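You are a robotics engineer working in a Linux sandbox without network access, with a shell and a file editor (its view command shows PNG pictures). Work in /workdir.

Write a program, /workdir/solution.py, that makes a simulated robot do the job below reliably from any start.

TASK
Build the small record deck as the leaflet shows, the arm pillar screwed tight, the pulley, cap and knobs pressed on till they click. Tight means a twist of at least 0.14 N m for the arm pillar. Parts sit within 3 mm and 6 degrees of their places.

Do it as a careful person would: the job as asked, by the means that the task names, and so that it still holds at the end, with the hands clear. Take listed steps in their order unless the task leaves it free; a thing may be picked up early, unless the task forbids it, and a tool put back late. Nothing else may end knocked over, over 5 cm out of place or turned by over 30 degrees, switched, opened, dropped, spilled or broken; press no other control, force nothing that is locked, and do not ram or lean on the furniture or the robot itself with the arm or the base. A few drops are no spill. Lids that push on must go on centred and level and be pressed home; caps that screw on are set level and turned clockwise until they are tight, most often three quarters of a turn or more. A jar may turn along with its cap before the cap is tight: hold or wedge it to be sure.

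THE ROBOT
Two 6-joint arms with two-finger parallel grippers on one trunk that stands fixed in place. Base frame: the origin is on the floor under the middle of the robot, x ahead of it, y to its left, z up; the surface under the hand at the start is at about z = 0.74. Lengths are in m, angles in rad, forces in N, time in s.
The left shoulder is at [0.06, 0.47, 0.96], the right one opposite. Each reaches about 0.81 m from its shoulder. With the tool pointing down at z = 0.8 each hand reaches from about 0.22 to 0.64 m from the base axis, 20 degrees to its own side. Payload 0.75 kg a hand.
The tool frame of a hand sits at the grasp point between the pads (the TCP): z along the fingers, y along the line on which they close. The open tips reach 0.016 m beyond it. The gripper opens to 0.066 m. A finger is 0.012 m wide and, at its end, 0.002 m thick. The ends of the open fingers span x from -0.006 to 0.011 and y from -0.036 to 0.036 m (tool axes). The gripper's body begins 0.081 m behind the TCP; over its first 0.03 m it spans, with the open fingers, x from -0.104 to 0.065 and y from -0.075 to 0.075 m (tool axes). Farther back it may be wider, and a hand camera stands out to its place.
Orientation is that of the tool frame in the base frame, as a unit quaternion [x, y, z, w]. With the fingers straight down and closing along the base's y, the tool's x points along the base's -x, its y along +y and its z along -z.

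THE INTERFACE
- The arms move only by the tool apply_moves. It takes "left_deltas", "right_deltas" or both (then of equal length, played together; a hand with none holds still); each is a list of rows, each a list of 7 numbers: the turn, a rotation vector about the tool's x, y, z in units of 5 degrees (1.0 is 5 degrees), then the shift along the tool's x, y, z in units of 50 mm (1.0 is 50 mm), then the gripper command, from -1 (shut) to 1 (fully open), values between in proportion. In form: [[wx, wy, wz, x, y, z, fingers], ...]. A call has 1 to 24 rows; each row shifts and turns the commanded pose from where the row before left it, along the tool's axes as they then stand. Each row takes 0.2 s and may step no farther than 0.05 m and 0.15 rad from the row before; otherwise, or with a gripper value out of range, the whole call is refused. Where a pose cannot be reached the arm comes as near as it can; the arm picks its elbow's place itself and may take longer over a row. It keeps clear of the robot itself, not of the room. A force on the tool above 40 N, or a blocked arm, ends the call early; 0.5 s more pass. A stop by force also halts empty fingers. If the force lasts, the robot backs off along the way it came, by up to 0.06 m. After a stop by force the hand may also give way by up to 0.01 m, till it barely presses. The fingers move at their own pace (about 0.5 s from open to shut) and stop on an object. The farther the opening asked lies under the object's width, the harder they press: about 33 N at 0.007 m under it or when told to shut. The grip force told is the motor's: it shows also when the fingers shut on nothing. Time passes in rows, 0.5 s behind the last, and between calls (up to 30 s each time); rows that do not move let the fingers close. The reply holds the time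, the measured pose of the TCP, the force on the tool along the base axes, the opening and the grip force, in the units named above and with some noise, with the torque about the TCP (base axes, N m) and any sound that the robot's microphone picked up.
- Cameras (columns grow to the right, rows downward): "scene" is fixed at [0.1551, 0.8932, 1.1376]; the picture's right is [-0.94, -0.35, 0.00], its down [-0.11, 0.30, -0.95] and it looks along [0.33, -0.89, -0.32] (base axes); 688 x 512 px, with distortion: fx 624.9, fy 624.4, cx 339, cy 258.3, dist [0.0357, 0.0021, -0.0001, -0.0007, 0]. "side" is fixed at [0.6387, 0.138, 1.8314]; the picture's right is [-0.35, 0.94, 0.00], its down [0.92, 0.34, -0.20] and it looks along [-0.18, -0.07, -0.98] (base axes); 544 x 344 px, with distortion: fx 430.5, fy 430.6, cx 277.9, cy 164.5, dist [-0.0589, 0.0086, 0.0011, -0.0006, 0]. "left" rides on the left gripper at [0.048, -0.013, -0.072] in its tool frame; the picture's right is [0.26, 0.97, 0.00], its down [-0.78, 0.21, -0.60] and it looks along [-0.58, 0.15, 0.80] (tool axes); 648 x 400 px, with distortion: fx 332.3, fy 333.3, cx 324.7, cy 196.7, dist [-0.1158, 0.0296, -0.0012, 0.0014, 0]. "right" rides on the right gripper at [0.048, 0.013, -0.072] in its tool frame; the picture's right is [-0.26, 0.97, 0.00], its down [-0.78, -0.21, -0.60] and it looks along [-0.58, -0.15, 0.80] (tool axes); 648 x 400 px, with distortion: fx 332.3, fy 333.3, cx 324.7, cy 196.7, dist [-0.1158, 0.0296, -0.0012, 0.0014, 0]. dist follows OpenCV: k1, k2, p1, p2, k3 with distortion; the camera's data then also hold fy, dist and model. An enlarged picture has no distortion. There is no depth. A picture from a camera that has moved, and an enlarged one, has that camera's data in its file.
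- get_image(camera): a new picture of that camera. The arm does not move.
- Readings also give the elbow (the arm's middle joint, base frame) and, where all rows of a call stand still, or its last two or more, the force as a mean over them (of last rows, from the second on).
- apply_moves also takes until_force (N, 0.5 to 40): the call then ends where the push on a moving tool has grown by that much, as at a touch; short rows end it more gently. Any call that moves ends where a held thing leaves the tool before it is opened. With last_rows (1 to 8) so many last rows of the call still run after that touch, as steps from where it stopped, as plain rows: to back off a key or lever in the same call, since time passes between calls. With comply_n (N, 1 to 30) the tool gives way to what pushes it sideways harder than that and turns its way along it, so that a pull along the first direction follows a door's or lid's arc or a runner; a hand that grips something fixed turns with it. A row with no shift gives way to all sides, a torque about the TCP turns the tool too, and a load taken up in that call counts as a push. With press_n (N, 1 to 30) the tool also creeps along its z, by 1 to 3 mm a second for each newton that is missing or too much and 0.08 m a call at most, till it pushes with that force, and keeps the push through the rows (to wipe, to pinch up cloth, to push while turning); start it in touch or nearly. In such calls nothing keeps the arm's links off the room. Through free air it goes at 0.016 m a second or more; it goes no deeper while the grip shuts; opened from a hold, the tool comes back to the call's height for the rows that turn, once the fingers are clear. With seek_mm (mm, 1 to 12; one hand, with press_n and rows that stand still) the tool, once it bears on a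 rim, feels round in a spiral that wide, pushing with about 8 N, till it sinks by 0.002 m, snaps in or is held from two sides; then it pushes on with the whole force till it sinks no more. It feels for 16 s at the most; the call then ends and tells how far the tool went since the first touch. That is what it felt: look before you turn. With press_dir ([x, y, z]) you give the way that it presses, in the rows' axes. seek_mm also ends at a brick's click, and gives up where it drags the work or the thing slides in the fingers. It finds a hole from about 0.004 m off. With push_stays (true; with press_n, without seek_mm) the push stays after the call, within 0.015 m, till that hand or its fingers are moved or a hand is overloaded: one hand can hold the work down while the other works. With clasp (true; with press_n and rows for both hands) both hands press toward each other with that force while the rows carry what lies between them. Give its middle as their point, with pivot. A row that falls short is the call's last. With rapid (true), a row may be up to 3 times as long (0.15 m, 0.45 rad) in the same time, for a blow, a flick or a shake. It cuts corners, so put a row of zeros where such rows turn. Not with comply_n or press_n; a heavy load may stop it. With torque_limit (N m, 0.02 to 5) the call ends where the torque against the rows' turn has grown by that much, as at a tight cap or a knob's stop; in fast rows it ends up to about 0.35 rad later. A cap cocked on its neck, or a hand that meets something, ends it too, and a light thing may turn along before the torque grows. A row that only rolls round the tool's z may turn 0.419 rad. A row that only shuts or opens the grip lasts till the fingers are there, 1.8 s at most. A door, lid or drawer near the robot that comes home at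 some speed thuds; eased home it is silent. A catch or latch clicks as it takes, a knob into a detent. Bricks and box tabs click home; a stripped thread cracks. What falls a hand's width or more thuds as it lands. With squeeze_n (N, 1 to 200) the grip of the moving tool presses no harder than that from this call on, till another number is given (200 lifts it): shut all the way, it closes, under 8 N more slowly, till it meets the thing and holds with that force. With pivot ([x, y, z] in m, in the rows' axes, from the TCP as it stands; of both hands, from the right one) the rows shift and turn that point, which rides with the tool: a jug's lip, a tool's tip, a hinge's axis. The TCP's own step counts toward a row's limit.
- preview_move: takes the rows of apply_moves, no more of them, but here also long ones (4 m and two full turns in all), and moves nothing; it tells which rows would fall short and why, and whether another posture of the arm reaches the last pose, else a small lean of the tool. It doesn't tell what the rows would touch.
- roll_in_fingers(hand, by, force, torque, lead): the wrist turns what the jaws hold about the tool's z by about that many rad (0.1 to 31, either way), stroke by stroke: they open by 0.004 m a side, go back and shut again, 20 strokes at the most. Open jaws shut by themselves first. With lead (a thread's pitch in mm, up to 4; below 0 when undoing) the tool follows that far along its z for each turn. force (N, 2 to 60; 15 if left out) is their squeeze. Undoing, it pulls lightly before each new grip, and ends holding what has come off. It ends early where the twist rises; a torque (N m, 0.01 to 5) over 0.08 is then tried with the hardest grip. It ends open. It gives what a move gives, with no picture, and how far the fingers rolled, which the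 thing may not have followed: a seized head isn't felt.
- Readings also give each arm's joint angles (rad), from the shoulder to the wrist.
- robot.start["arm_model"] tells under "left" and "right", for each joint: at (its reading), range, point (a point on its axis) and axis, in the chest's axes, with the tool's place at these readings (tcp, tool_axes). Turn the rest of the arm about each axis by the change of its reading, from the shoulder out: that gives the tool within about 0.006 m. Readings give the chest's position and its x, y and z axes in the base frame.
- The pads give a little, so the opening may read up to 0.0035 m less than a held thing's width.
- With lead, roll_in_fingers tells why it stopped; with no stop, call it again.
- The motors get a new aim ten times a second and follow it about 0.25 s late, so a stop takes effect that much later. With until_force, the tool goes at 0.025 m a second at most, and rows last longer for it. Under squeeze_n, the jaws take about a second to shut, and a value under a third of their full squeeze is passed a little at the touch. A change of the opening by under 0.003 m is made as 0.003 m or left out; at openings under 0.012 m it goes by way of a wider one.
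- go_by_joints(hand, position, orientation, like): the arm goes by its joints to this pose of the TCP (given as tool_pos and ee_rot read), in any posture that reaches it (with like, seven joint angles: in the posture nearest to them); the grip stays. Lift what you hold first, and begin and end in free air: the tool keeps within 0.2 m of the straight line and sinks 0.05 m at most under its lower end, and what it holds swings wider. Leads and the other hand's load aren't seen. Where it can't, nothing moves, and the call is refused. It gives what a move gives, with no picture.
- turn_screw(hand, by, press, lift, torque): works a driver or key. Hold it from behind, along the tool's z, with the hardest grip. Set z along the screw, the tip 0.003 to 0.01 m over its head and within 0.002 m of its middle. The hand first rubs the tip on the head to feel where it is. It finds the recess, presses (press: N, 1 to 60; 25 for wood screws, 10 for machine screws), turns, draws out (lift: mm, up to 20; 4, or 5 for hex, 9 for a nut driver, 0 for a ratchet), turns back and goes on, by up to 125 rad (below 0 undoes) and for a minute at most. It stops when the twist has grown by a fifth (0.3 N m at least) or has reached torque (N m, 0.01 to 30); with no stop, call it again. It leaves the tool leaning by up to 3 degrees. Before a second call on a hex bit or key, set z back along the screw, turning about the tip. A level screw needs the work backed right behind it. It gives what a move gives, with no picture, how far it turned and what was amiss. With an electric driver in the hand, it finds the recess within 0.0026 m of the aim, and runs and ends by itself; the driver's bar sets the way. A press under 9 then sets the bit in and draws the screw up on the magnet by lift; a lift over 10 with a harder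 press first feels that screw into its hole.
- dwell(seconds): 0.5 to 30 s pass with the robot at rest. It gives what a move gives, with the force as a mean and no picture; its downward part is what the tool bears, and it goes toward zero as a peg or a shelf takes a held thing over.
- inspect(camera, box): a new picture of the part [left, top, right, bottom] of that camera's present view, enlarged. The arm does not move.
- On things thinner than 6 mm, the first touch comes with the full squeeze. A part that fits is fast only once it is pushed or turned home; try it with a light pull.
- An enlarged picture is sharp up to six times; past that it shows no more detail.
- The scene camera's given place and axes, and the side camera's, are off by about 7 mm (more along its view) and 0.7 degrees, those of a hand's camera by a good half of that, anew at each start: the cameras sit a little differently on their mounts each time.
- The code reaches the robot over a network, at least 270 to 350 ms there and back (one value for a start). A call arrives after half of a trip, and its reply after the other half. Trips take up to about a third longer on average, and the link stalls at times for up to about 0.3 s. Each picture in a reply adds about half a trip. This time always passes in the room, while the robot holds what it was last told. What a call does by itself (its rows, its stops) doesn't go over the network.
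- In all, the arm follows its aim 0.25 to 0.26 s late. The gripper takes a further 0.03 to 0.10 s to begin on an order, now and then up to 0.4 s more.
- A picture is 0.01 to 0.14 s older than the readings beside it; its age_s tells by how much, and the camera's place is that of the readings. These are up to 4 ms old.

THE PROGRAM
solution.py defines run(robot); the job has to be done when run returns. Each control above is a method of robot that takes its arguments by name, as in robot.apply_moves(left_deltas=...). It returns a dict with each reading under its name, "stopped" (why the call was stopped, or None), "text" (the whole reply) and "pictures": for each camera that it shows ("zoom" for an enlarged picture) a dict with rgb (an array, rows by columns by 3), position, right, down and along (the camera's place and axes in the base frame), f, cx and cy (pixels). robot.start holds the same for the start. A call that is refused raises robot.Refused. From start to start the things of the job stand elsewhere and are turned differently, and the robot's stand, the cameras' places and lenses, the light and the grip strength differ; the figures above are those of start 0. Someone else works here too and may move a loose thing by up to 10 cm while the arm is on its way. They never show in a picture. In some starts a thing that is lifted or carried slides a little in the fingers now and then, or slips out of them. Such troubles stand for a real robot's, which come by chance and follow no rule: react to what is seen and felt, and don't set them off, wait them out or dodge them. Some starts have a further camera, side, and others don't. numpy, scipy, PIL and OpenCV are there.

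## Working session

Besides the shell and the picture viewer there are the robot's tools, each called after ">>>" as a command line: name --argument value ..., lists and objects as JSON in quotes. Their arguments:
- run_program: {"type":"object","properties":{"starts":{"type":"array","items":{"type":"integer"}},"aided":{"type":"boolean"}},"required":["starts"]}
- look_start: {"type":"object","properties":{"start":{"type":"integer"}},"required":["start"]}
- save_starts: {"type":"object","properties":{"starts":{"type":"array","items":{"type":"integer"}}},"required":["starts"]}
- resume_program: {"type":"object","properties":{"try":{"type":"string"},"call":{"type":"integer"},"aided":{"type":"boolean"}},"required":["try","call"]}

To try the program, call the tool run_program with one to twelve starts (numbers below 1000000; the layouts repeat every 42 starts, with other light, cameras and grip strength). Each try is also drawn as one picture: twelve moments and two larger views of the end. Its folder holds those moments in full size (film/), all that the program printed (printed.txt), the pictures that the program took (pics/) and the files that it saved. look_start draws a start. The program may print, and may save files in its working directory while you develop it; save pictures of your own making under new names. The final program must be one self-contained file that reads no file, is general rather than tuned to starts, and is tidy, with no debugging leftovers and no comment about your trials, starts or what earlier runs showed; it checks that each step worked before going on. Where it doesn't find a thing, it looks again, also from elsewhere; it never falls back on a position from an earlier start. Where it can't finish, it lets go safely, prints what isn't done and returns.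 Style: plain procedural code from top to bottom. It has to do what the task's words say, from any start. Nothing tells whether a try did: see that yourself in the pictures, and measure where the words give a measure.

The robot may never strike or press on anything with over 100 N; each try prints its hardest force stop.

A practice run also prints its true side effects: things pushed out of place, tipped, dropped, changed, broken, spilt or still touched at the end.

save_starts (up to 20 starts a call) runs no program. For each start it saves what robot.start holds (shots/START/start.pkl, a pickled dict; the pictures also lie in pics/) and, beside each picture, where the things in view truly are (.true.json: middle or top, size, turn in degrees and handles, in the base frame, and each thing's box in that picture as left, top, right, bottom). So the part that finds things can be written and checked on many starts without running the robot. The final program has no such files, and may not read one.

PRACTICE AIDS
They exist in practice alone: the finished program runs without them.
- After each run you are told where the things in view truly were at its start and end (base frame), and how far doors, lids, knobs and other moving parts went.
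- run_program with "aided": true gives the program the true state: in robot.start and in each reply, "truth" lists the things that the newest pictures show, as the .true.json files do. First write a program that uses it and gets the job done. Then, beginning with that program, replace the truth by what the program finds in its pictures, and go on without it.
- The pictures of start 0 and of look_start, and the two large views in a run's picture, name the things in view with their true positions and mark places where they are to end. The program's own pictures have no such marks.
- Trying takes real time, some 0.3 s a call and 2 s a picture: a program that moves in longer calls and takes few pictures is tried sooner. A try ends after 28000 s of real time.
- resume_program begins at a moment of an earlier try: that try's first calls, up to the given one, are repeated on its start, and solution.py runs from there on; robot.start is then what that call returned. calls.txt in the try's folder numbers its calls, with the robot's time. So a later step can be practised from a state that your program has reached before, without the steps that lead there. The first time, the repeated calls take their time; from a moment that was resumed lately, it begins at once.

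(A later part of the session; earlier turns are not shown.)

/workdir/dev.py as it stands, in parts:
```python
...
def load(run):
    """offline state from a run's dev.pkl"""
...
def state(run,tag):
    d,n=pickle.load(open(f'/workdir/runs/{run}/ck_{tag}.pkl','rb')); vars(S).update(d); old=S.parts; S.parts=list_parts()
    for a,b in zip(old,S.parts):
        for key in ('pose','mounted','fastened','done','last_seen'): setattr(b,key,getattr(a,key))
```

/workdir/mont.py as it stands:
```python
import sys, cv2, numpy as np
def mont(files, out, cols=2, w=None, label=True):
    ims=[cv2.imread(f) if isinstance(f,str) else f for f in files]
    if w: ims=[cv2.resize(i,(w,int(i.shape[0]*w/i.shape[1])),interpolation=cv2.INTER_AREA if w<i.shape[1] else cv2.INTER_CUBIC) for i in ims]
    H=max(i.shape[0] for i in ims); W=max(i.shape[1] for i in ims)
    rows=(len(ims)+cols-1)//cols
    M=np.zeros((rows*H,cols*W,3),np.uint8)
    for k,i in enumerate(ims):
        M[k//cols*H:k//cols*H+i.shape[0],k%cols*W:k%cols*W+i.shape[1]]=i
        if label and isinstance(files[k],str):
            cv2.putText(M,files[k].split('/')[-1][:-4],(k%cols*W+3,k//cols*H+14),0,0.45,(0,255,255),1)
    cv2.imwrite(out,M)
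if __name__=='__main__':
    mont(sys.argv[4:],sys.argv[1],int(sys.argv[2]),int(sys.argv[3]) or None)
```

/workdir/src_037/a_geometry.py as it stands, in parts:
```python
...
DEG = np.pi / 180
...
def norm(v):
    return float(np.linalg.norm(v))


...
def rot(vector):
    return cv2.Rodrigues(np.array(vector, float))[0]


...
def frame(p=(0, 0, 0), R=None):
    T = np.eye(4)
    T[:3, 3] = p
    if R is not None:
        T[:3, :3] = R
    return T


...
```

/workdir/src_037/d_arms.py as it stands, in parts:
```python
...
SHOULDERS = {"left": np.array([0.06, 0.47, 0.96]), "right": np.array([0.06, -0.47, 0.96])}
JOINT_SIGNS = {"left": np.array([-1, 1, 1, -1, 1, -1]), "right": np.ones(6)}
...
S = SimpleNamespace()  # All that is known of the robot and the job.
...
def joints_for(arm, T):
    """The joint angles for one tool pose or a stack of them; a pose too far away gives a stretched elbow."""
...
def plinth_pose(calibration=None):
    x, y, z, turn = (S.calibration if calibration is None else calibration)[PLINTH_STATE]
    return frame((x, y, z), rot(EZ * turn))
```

View /workdir/runs/042_start34/film.png

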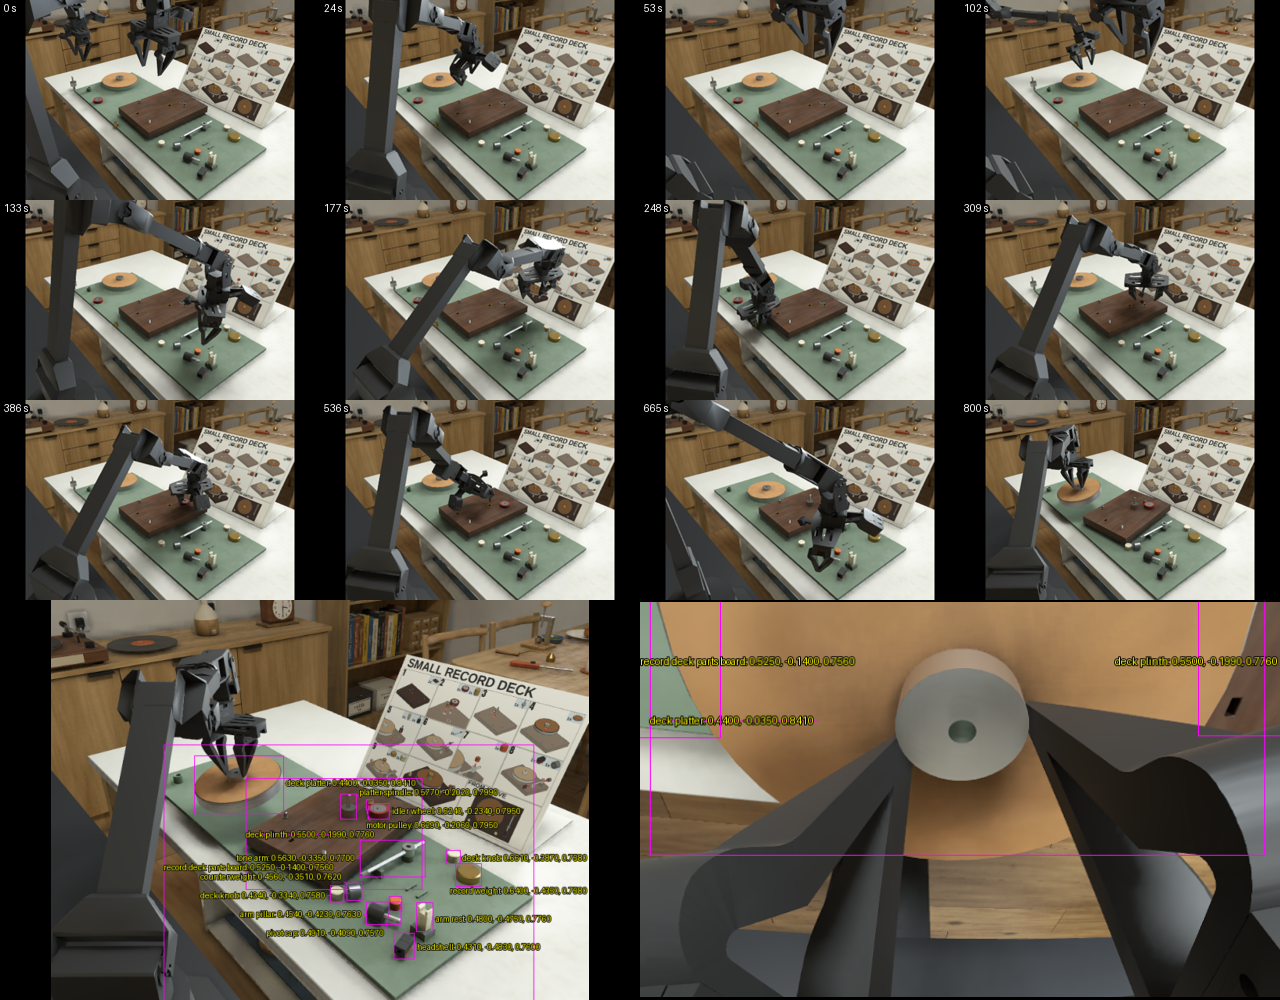

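```bash
cd /workdir && cat > exp/b34.py <<'EOF'
from dev import *
import dev
state('042_start34','3platter')
calls=pickle.load(open('/workdir/runs/042_start34/calls.pkl','rb'))
arm=S.arms[1]
for i in range(333,349):
    n,k,r=calls[i]
    if n!='apply_moves': continue
    rows=np.array(k.get('right_deltas'))
    print(i+1,len(rows),'pos',np.array(r['right_tool_pos']),'F',np.array(r['right_ft_force']),'M',np.array(r['right_moment']),'q',np.delete(r['right_joint angles'],2),'gap',r['right_finger_gap'],'t',r['t'],(r['stopped'] or '')[:50])
print(np.array(calls[336][1]['right_deltas']))
print(S.calibration[arm.state], plinth_pose())
EOF
./py exp/b34.py
```

```text
334 6 pos [0.526 0.059 0.782] F [ 3.9  5.  -4.9] M [ 0.16 -0.09  0.01] q [ 0.894  1.138  0.752 -0.284  0.607 -2.784] gap 0.0365 t 760.3 
335 9 pos [0.522 0.056 0.784] F [ 3.5  3.4 -7.5] M [ 0.09 -0.04  0.02] q [ 0.897  1.124  0.766 -0.288  0.63  -2.782] gap 0.0365 t 763.0 
337 24 pos [0.518 0.047 0.784] F [ 2.5  3.  -2.1] M [-0.16  0.07  0.  ] q [ 0.899  1.105  0.789 -0.297  0.674 -2.744] gap 0.0365 t 766.9 stopped in row 9 (right hand): the arm was blocked
338 24 pos [0.522 0.016 0.787] F [-3.7 -4.8  0.8] M [-0.22  0.11 -0.08] q [ 0.866  1.052  0.853 -0.271  0.744 -2.632] gap 0.0367 t 769.6 stopped in row 9 (right hand): the arm was blocked
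339 24 pos [0.511 0.012 0.787] F [ 2.4  3.9 -0.5] M [-0.49  0.06 -0.15] q [ 0.873  1.051  0.834 -0.248  0.827 -2.681] gap 0.0365 t 772.2 stopped in row 8 (right hand): the arm was blocked
340 24 pos [0.5  0.01 0.79] F [-3.4 -3.4 -2.1] M [ 0.   -0.01  0.01] q [ 0.883  1.047  0.815 -0.227  0.908 -2.712] gap 0.0365 t 774.8 stopped in row 8 (right hand): the arm was blocked
341 24 pos [0.489 0.008 0.795] F [ 2.9  3.4 -2.3] M [-0.19  0.11  0.01] q [ 0.894  1.047  0.782 -0.204  1.004 -2.747] gap 0.0365 t 777.4 stopped in row 8 (right hand): the arm was blocked
342 24 pos [0.477 0.001 0.795] F [-3.7 -5.1 -3.4] M [-0.08  0.13 -0.04] q [ 0.895  1.049  0.764 -0.178  1.094 -2.756] gap 0.0367 t 780.4 stopped in row 10 (right hand): the arm was blocke
343 24 pos [ 0.47  -0.002  0.807] F [ 3.2  3.9 -2.6] M [-0.16  0.14 -0.06] q [ 0.902  1.051  0.71  -0.171  1.199 -2.777] gap 0.0365 t 783.0 stopped in row 8 (right hand): the arm was blocked
344 24 pos [ 0.459 -0.009  0.81 ] F [-2.8 -3.6 -3.3] M [-0.14  0.13 -0.06] q [ 0.904  1.051  0.689 -0.152  1.285 -2.768] gap 0.0365 t 786.1 stopped in row 9 (right hand): the force on the to
345 24 pos [ 0.453 -0.018  0.815] F [-0.3 -0.2 -2.2] M [-0.16  0.08  0.  ] q [ 0.904  1.051  0.67  -0.15   1.361 -2.779] gap 0.0365 t 788.5 stopped in row 7 (right hand): the arm was blocked
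346 24 pos [ 0.441 -0.024  0.82 ] F [-2.4 -3.8 -3.6] M [-0.07  0.16 -0.03] q [ 0.908  1.052  0.648 -0.133  1.45  -2.754] gap 0.0365 t 791.6 stopped in row 9 (right hand): the force on the to
347 24 pos [ 0.435 -0.035  0.834] F [ 0.   0.3 -3.2] M [-0.09  0.05 -0.03] q [ 0.902  1.056  0.597 -0.127  1.567 -2.738] gap 0.0365 t 794.6 stopped in row 10 (right hand): the arm was blocke
348 24 pos [ 0.435 -0.035  0.874] F [ 0.1  2.3 -2.2] M [-0.11  0.12 -0.03] q [ 0.902  1.084  0.408 -0.127  1.742 -2.749] gap 0.0365 t 797.8 stopped in row 11 (right hand): the arm was blocke
349 24 pos [ 0.437 -0.039  0.868] F [-6.3 -7.7 -4.9] M [ 0.07 -0.05 -0.01] q [ 0.894  1.077  0.442 -0.122  1.724 -2.702] gap 0.0365 t 799.8 stopped in row 6 (right hand): the arm was blocked
[[-0.12  -0.443 -0.047 -0.362  0.028  0.232 -1.   ]
 [-0.003 -0.001  0.004  0.098  0.011 -0.129 -1.   ]
 [-0.003 -0.001  0.004  0.098  0.011 -0.129 -1.   ]
 [-0.001 -0.     0.002  0.039  0.005 -0.051 -1.   ]
 [ 0.015  0.127  0.023  0.139  0.005 -0.127 -1.   ]
 [ 0.039  0.318  0.055  0.306  0.009 -0.268 -1.   ]
 [-0.107  0.242  0.263  0.285  0.117 -0.268 -1.   ]
 [-0.251  0.083  0.5    0.228  0.185 -0.283 -1.   ]
 [-0.448 -0.163  0.702  0.049  0.277 -0.161 -1.   ]
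 [-0.525 -0.233  0.735 -0.027  0.303 -0.083 -1.   ]
 [-0.542 -0.187  0.737 -0.008  0.307 -0.079 -1.   ]
 [-0.554 -0.141  0.738  0.011  0.31  -0.075 -1.   ]
 [-0.562 -0.095  0.74   0.03   0.311 -0.07  -1.   ]
 [-0.565 -0.049  0.741  0.049  0.31  -0.065 -1.   ]
 [-0.565 -0.005  0.743  0.068  0.308 -0.06  -1.   ]
 [-0.562  0.039  0.745  0.087  0.304 -0.055 -1.   ]
 [-0.555  0.081  0.747  0.106  0.299 -0.05  -1.   ]
 [-0.545  0.121  0.749  0.124  0.292 -0.045 -1.   ]
 [-0.532  0.16   0.751  0.141  0.284 -0.039 -1.   ]
 [-0.517  0.197  0.753  0.158  0.275 -0.034 -1.   ]
 [-0.499  0.232  0.755  0.174  0.264 -0.028 -1.   ]
 [-0.521  0.248  0.73   0.153  0.258  0.019 -1.   ]
 [-1.096  0.046  0.209 -0.41   0.327  0.633 -1.   ]
 [-0.33  -0.067 -0.183 -0.259  0.059  0.289 -1.   ]]
[-0.007  0.002 -0.002  0.048 -0.037 -0.017 -0.     0.001  0.001 -0.001  0.    -0.001  0.001 -0.     0.003 -0.002 -0.   ] [[-1.    -0.021  0.     0.556]
 [ 0.021 -1.     0.    -0.161]
 [ 0.     0.     1.     0.786]
 [ 0.     0.     0.     1.   ]]
```

```bash
cd /workdir && cat > exp/b35.py <<'EOF'
from dev import *
import dev
for run in sys.argv[1:]:
    calls=pickle.load(open(f'/workdir/runs/{run}/calls.pkl','rb')); print('==',run)
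    A={n:SimpleNamespace(name=n,shoulder=SHOULDERS[n]) for n in('left','right')}
    prev=None; shown_n=0
    for i,(n,k,r) in enumerate(calls):
        if n!='apply_moves': continue
        for h in A:
            if h+'_deltas' in k and prev and abs(r[h+'_finger_gap']-0.0365)<0.0008 and k[h+'_deltas'][0][6]==-1:
                rows=np.array(k[h+'_deltas']); T=T0=frame(prev[h+'_tool_pos'],Rotation.from_quat(prev[h+'_ee_rot']).as_matrix())
                for row in rows: T=T@frame(row[3:6]*0.05,rot(row[:3]*5*DEG))
                q0=joints_for(A[h],T0); q1=np.delete(r[h+'_joint angles'],2)*JOINT_SIGNS[h]; qc=joints_for(A[h],T)
                p=np.array(r[h+'_tool_pos'])
                if len(rows)>2: print(i+1,h[0],len(rows),'d %.3f z %.3f'%(norm((p-SHOULDERS[h])[:2]),p[2]),'dz cmd %5.1f got %5.1f'%((T[2,3]-T0[2,3])*1000,(p[2]-T0[2,3])*1000),'sh %.3f cmd %+.3f got %+.3f'%(q0[1],qc[1]-q0[1],q1[1]-q0[1]),'el %.2f cmd %+.3f got %+.3f'%(q0[2],qc[2]-q0[2],q1[2]-q0[2]),'F',np.array(r[h+'_ft_force']),(r['stopped'] or '')[-20:])
        prev=r
EOF
./py exp/b35.py 042_start34 042_start33 042_start75 042_start117 042_start39 037_start53
```

```text
== 042_start34
264 l 6 d 0.586 z 0.796 dz cmd  35.6 got   3.1 sh 0.904 cmd -0.055 got -0.000 el 1.04 cmd -0.013 got -0.011 F [-0.4 -0.2 -8.9] 
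265 l 8 d 0.584 z 0.806 dz cmd  15.0 got  10.2 sh 0.902 cmd -0.022 got -0.014 el 1.03 cmd -0.010 got -0.008 F [ 2.  -0.8 -8.3] 
267 l 15 d 0.573 z 0.807 dz cmd  -1.3 got   0.7 sh 0.888 cmd -0.050 got -0.050 el 1.02 cmd +0.103 got +0.099 F [ 8.8 -9.3 -5.4] 
269 l 6 d 0.577 z 0.801 dz cmd -36.1 got  -6.3 sh 0.838 cmd +0.061 got +0.010 el 1.12 cmd +0.007 got +0.006 F [-0.6  0.6 -1.9] 
273 l 3 d 0.578 z 0.794 dz cmd  16.0 got   0.3 sh 0.860 cmd -0.024 got +0.000 el 1.13 cmd -0.007 got -0.001 F [ 3.6 -3.7 -3.8] 
334 r 6 d 0.704 z 0.782 dz cmd  35.4 got  -0.2 sh 1.142 cmd -0.058 got -0.004 el 0.75 cmd +0.006 got -0.000 F [ 3.9  5.  -4.9] 
335 r 9 d 0.700 z 0.784 dz cmd  15.0 got   1.2 sh 1.138 cmd -0.027 got -0.014 el 0.75 cmd +0.002 got +0.015 F [ 3.5  3.4 -7.5] 
337 r 24 d 0.690 z 0.784 dz cmd  84.5 got   0.7 sh 1.126 cmd -0.254 got -0.021 el 0.76 cmd +0.251 got +0.026 F [ 2.5  3.  -2.1] now the measured one
338 r 24 d 0.670 z 0.787 dz cmd 262.5 got   2.4 sh 1.103 cmd -0.743 got -0.051 el 0.79 cmd +0.423 got +0.062 F [-3.7 -4.8  0.8] now the measured one
339 r 24 d 0.660 z 0.787 dz cmd 255.7 got   0.4 sh 1.053 cmd -0.674 got -0.002 el 0.85 cmd +0.333 got -0.020 F [ 2.4  3.9 -0.5] now the measured one
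340 r 24 d 0.651 z 0.790 dz cmd 252.9 got   2.6 sh 1.050 cmd -0.659 got -0.003 el 0.83 cmd +0.328 got -0.020 F [-3.4 -3.4 -2.1] now the measured one
341 r 24 d 0.642 z 0.795 dz cmd 252.3 got   5.1 sh 1.048 cmd -0.654 got -0.001 el 0.81 cmd +0.327 got -0.031 F [ 2.9  3.4 -2.3] now the measured one
342 r 24 d 0.629 z 0.795 dz cmd 243.0 got   0.0 sh 1.047 cmd -0.633 got +0.002 el 0.78 cmd +0.331 got -0.018 F [-3.7 -5.1 -3.4] now the measured one
343 r 24 d 0.622 z 0.807 dz cmd 247.9 got  12.0 sh 1.047 cmd -0.638 got +0.004 el 0.77 cmd +0.328 got -0.057 F [ 3.2  3.9 -2.6] now the measured one
344 r 24 d 0.610 z 0.810 dz cmd 243.4 got   3.5 sh 1.051 cmd -0.657 got -0.000 el 0.71 cmd +0.377 got -0.020 F [-2.8 -3.6 -3.3] now the measured one
345 r 24 d 0.599 z 0.815 dz cmd 246.1 got   4.4 sh 1.049 cmd -0.659 got +0.002 el 0.69 cmd +0.370 got -0.024 F [-0.3 -0.2 -2.2] now the measured one
346 r 24 d 0.586 z 0.820 dz cmd 244.3 got   5.7 sh 1.052 cmd -0.656 got +0.000 el 0.67 cmd +0.371 got -0.022 F [-2.4 -3.8 -3.6] now the measured one
347 r 24 d 0.575 z 0.834 dz cmd 118.5 got  13.5 sh 1.051 cmd -0.265 got +0.005 el 0.65 cmd +0.107 got -0.052 F [ 0.   0.3 -3.2] now the measured one
348 r 24 d 0.574 z 0.874 dz cmd 149.5 got  40.0 sh 1.059 cmd -0.349 got +0.025 el 0.59 cmd +0.162 got -0.182 F [ 0.1  2.3 -2.2] now the measured one
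349 r 24 d 0.572 z 0.868 dz cmd 102.0 got  -5.6 sh 1.084 cmd -0.430 got -0.007 el 0.41 cmd +0.469 got +0.033 F [-6.3 -7.7 -4.9] now the measured one
== 042_start33
343 l 6 d 0.618 z 0.793 dz cmd  31.7 got   0.6 sh 0.913 cmd -0.068 got -0.014 el 1.50 cmd +0.021 got +0.012 F [ 5.3 -3.9 -9.2] 
344 l 9 d 0.617 z 0.808 dz cmd  16.0 got  14.6 sh 0.899 cmd -0.037 got -0.037 el 1.52 cmd +0.012 got +0.012 F [ 3.8 -2.7 -9.3] 
346 l 24 d 0.746 z 0.863 dz cmd  26.6 got  55.1 sh 0.863 cmd +0.254 got +0.210 el 1.53 cmd -0.714 got -0.697 F [-1.5  1.1 -1.1] 
350 l 6 d 0.751 z 0.864 dz cmd   8.5 got   3.4 sh 1.075 cmd +0.014 got +0.021 el 0.83 cmd -0.039 got -0.041 F [-4.3  6.8  0. ] 
366 l 3 d 0.749 z 0.830 dz cmd  15.8 got  -0.2 sh 1.147 cmd -0.024 got +0.000 el 0.81 cmd +0.006 got -0.002 F [ 1.3 -1.4 -5.1] 
== 042_start75
299 l 6 d 0.619 z 0.794 dz cmd  32.2 got   0.6 sh 0.909 cmd -0.067 got -0.010 el 1.50 cmd +0.014 got +0.010 F [ 6.  -4.1 -8.7] 
300 l 9 d 0.619 z 0.808 dz cmd  15.1 got  14.3 sh 0.898 cmd -0.037 got -0.036 el 1.51 cmd +0.012 got +0.010 F [ 5.8 -3.9 -9.8] 
302 l 24 d 0.710 z 0.947 dz cmd 117.2 got 139.1 sh 0.862 cmd -0.006 got -0.052 el 1.52 cmd -0.596 got -0.576 F [-8.3  7.1 -3.9] 
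303 l 13 d 0.743 z 0.853 dz cmd -98.2 got -94.1 sh 0.810 cmd +0.267 got +0.290 el 0.94 cmd -0.109 got -0.159 F [-2.6  2.2 -0.8] 
306 l 6 d 0.747 z 0.859 dz cmd   9.1 got   5.3 sh 1.098 cmd +0.012 got +0.014 el 0.79 cmd -0.037 got -0.034 F [-7.8  6.3 -0.9] 
322 l 3 d 0.747 z 0.825 dz cmd  16.4 got   0.1 sh 1.169 cmd -0.026 got -0.000 el 0.76 cmd +0.008 got -0.001 F [ 3.9 -3.2 -6.1] 
== 042_start117
341 l 6 d 0.615 z 0.789 dz cmd  32.2 got   1.1 sh 0.874 cmd -0.066 got -0.012 el 1.45 cmd +0.017 got +0.011 F [ 6.3 -4.  -8.8] 
342 l 9 d 0.614 z 0.801 dz cmd  15.0 got  12.6 sh 0.862 cmd -0.034 got -0.033 el 1.46 cmd +0.007 got +0.007 F [ 5.3 -3.1 -8.8] 
344 l 24 d 0.737 z 0.854 dz cmd  24.5 got  52.4 sh 0.829 cmd +0.314 got +0.276 el 1.47 cmd -0.789 got -0.786 F [-2.   3.1 -2.2] 
347 l 6 d 0.741 z 0.856 dz cmd  35.8 got   2.3 sh 1.105 cmd -0.040 got +0.003 el 0.68 cmd -0.004 got +0.002 F [  7.8 -10.1  -7.4] 
361 l 3 d 0.740 z 0.848 dz cmd  21.0 got   0.3 sh 1.100 cmd -0.030 got +0.001 el 0.75 cmd -0.002 got +0.001 F [ 4.7 -6.3 -6.2] 
362 l 6 d 0.740 z 0.862 dz cmd  -2.1 got  13.8 sh 1.100 cmd +0.027 got +0.005 el 0.75 cmd -0.078 got -0.075 F [-8.   9.3 -2.9] 
363 l 5 d 0.737 z 0.856 dz cmd  35.1 got  -5.7 sh 1.103 cmd -0.065 got -0.000 el 0.68 cmd +0.029 got +0.009 F [ 6.1 -9.4 -9.1] 
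364 l 5 d 0.738 z 0.855 dz cmd   3.3 got  -1.1 sh 1.102 cmd -0.008 got -0.001 el 0.69 cmd +0.016 got +0.015 F [  9.2 -12.6  -9.1] 
381 l 3 d 0.740 z 0.856 dz cmd  20.0 got   0.1 sh 1.088 cmd -0.029 got +0.001 el 0.74 cmd +0.001 got -0.003 F [ 1.9 -2.2 -7.2] 
382 l 6 d 0.743 z 0.875 dz cmd -10.8 got  18.2 sh 1.088 cmd +0.040 got +0.005 el 0.74 cmd -0.073 got -0.078 F [-8.7 10.8 -2.4] 
383 l 6 d 0.743 z 0.877 dz cmd   8.0 got   2.3 sh 1.092 cmd -0.005 got +0.001 el 0.67 cmd -0.017 got -0.011 F [ 1.1 -1.1 -4.4] 
384 l 7 d 0.741 z 0.865 dz cmd -22.9 got -12.4 sh 1.091 cmd +0.022 got +0.017 el 0.66 cmd +0.019 got -0.001 F [-0.7  1.6 -2.1] 
396 l 3 d 0.740 z 0.826 dz cmd  17.5 got  -0.1 sh 1.162 cmd -0.025 got -0.000 el 0.68 cmd +0.002 got -0.003 F [ 0.4 -1.2 -2.7] 
== 042_start39
420 l 6 d 0.598 z 0.792 dz cmd  31.6 got   0.0 sh 0.802 cmd -0.063 got -0.008 el 1.40 cmd +0.011 got +0.010 F [ 3.9 -3.6 -7.4] 
421 l 9 d 0.598 z 0.806 dz cmd  19.8 got  13.5 sh 0.795 cmd -0.030 got -0.025 el 1.41 cmd -0.015 got -0.006 F [ 2.7 -2.  -7.4] 
423 l 24 d 0.706 z 0.865 dz cmd  21.6 got  59.4 sh 0.769 cmd +0.347 got +0.303 el 1.40 cmd -0.806 got -0.826 F [ 2.4 -2.6 -2.3] 
427 l 5 d 0.708 z 0.864 dz cmd   5.4 got   1.0 sh 1.076 cmd +0.003 got +0.001 el 0.57 cmd -0.011 got +0.003 F [-7.   6.8 -2.6] 
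441 l 3 d 0.709 z 0.831 dz cmd  22.0 got  -0.2 sh 1.091 cmd -0.020 got +0.002 el 0.67 cmd -0.020 got -0.002 F [ 0.2 -0.2 -3.2] 
== 037_start53
337 l 6 d 0.520 z 0.789 dz cmd  28.3 got   4.2 sh 0.660 cmd -0.067 got -0.016 el 1.81 cmd +0.015 got +0.007 F [ 5.  -0.5 -8.5] 
338 l 8 d 0.521 z 0.805 dz cmd  19.0 got  16.2 sh 0.644 cmd -0.037 got -0.038 el 1.81 cmd -0.011 got +0.002 F [ 0.3 -0.3 -7.4] 
340 l 24 d 0.583 z 0.861 dz cmd  34.7 got  55.8 sh 0.606 cmd +0.054 got +0.010 el 1.81 cmd -0.307 got -0.300 F [-5.6  1.9 -2.8] 
341 l 24 d 0.650 z 0.889 dz cmd  30.8 got  28.3 sh 0.616 cmd +0.116 got +0.124 el 1.51 cmd -0.349 got -0.359 F [-8.3  5.8 -4.3] 
342 l 24 d 0.713 z 0.918 dz cmd  28.1 got  28.8 sh 0.739 cmd +0.175 got +0.169 el 1.15 cmd -0.359 got -0.344 F [-0.8 -0.1 -1.9] 
343 l 5 d 0.710 z 0.860 dz cmd -60.5 got -57.4 sh 0.906 cmd +0.070 got +0.077 el 0.81 cmd +0.045 got +0.022 F [ 0.8 -0.4 -1.4] 
346 l 6 d 0.713 z 0.861 dz cmd   6.4 got   0.9 sh 0.984 cmd +0.034 got +0.035 el 0.83 cmd -0.099 got -0.083 F [-8.6  9.8 -3.2] 
356 l 3 d 0.713 z 0.833 dz cmd  12.5 got   3.4 sh 1.056 cmd -0.008 got +0.000 el 0.78 cmd -0.017 got -0.008 F [ 2.3 -1.6 -3.9] 
```

```bash
cd /workdir && ls && wc -l src/* && du -sh runs
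```

```text
bundle.py
dev.py
ed.py
exp
final.py
lg
mk
mont.py
pics
py
runs
shots
sol_038.py
solution.py
sq
src
src_028
src_029b
src_034
src_037
start0
tmp
    93 src/a_geometry.py
   181 src/b_shapes.py
   230 src/c_vision.py
   101 src/d_arms.py
    97 src/e_room.py
   273 src/f_motion.py
   332 src/g_looking.py
   114 src/h_parts.py
   140 src/i_planning.py
   211 src/j_finding.py
   397 src/k_handling.py
   122 src/l_fastening.py
   128 src/m_room.py
   192 src/n_job.py
    70 src/y_dev.py
  2681 total
3.2G	runs
```

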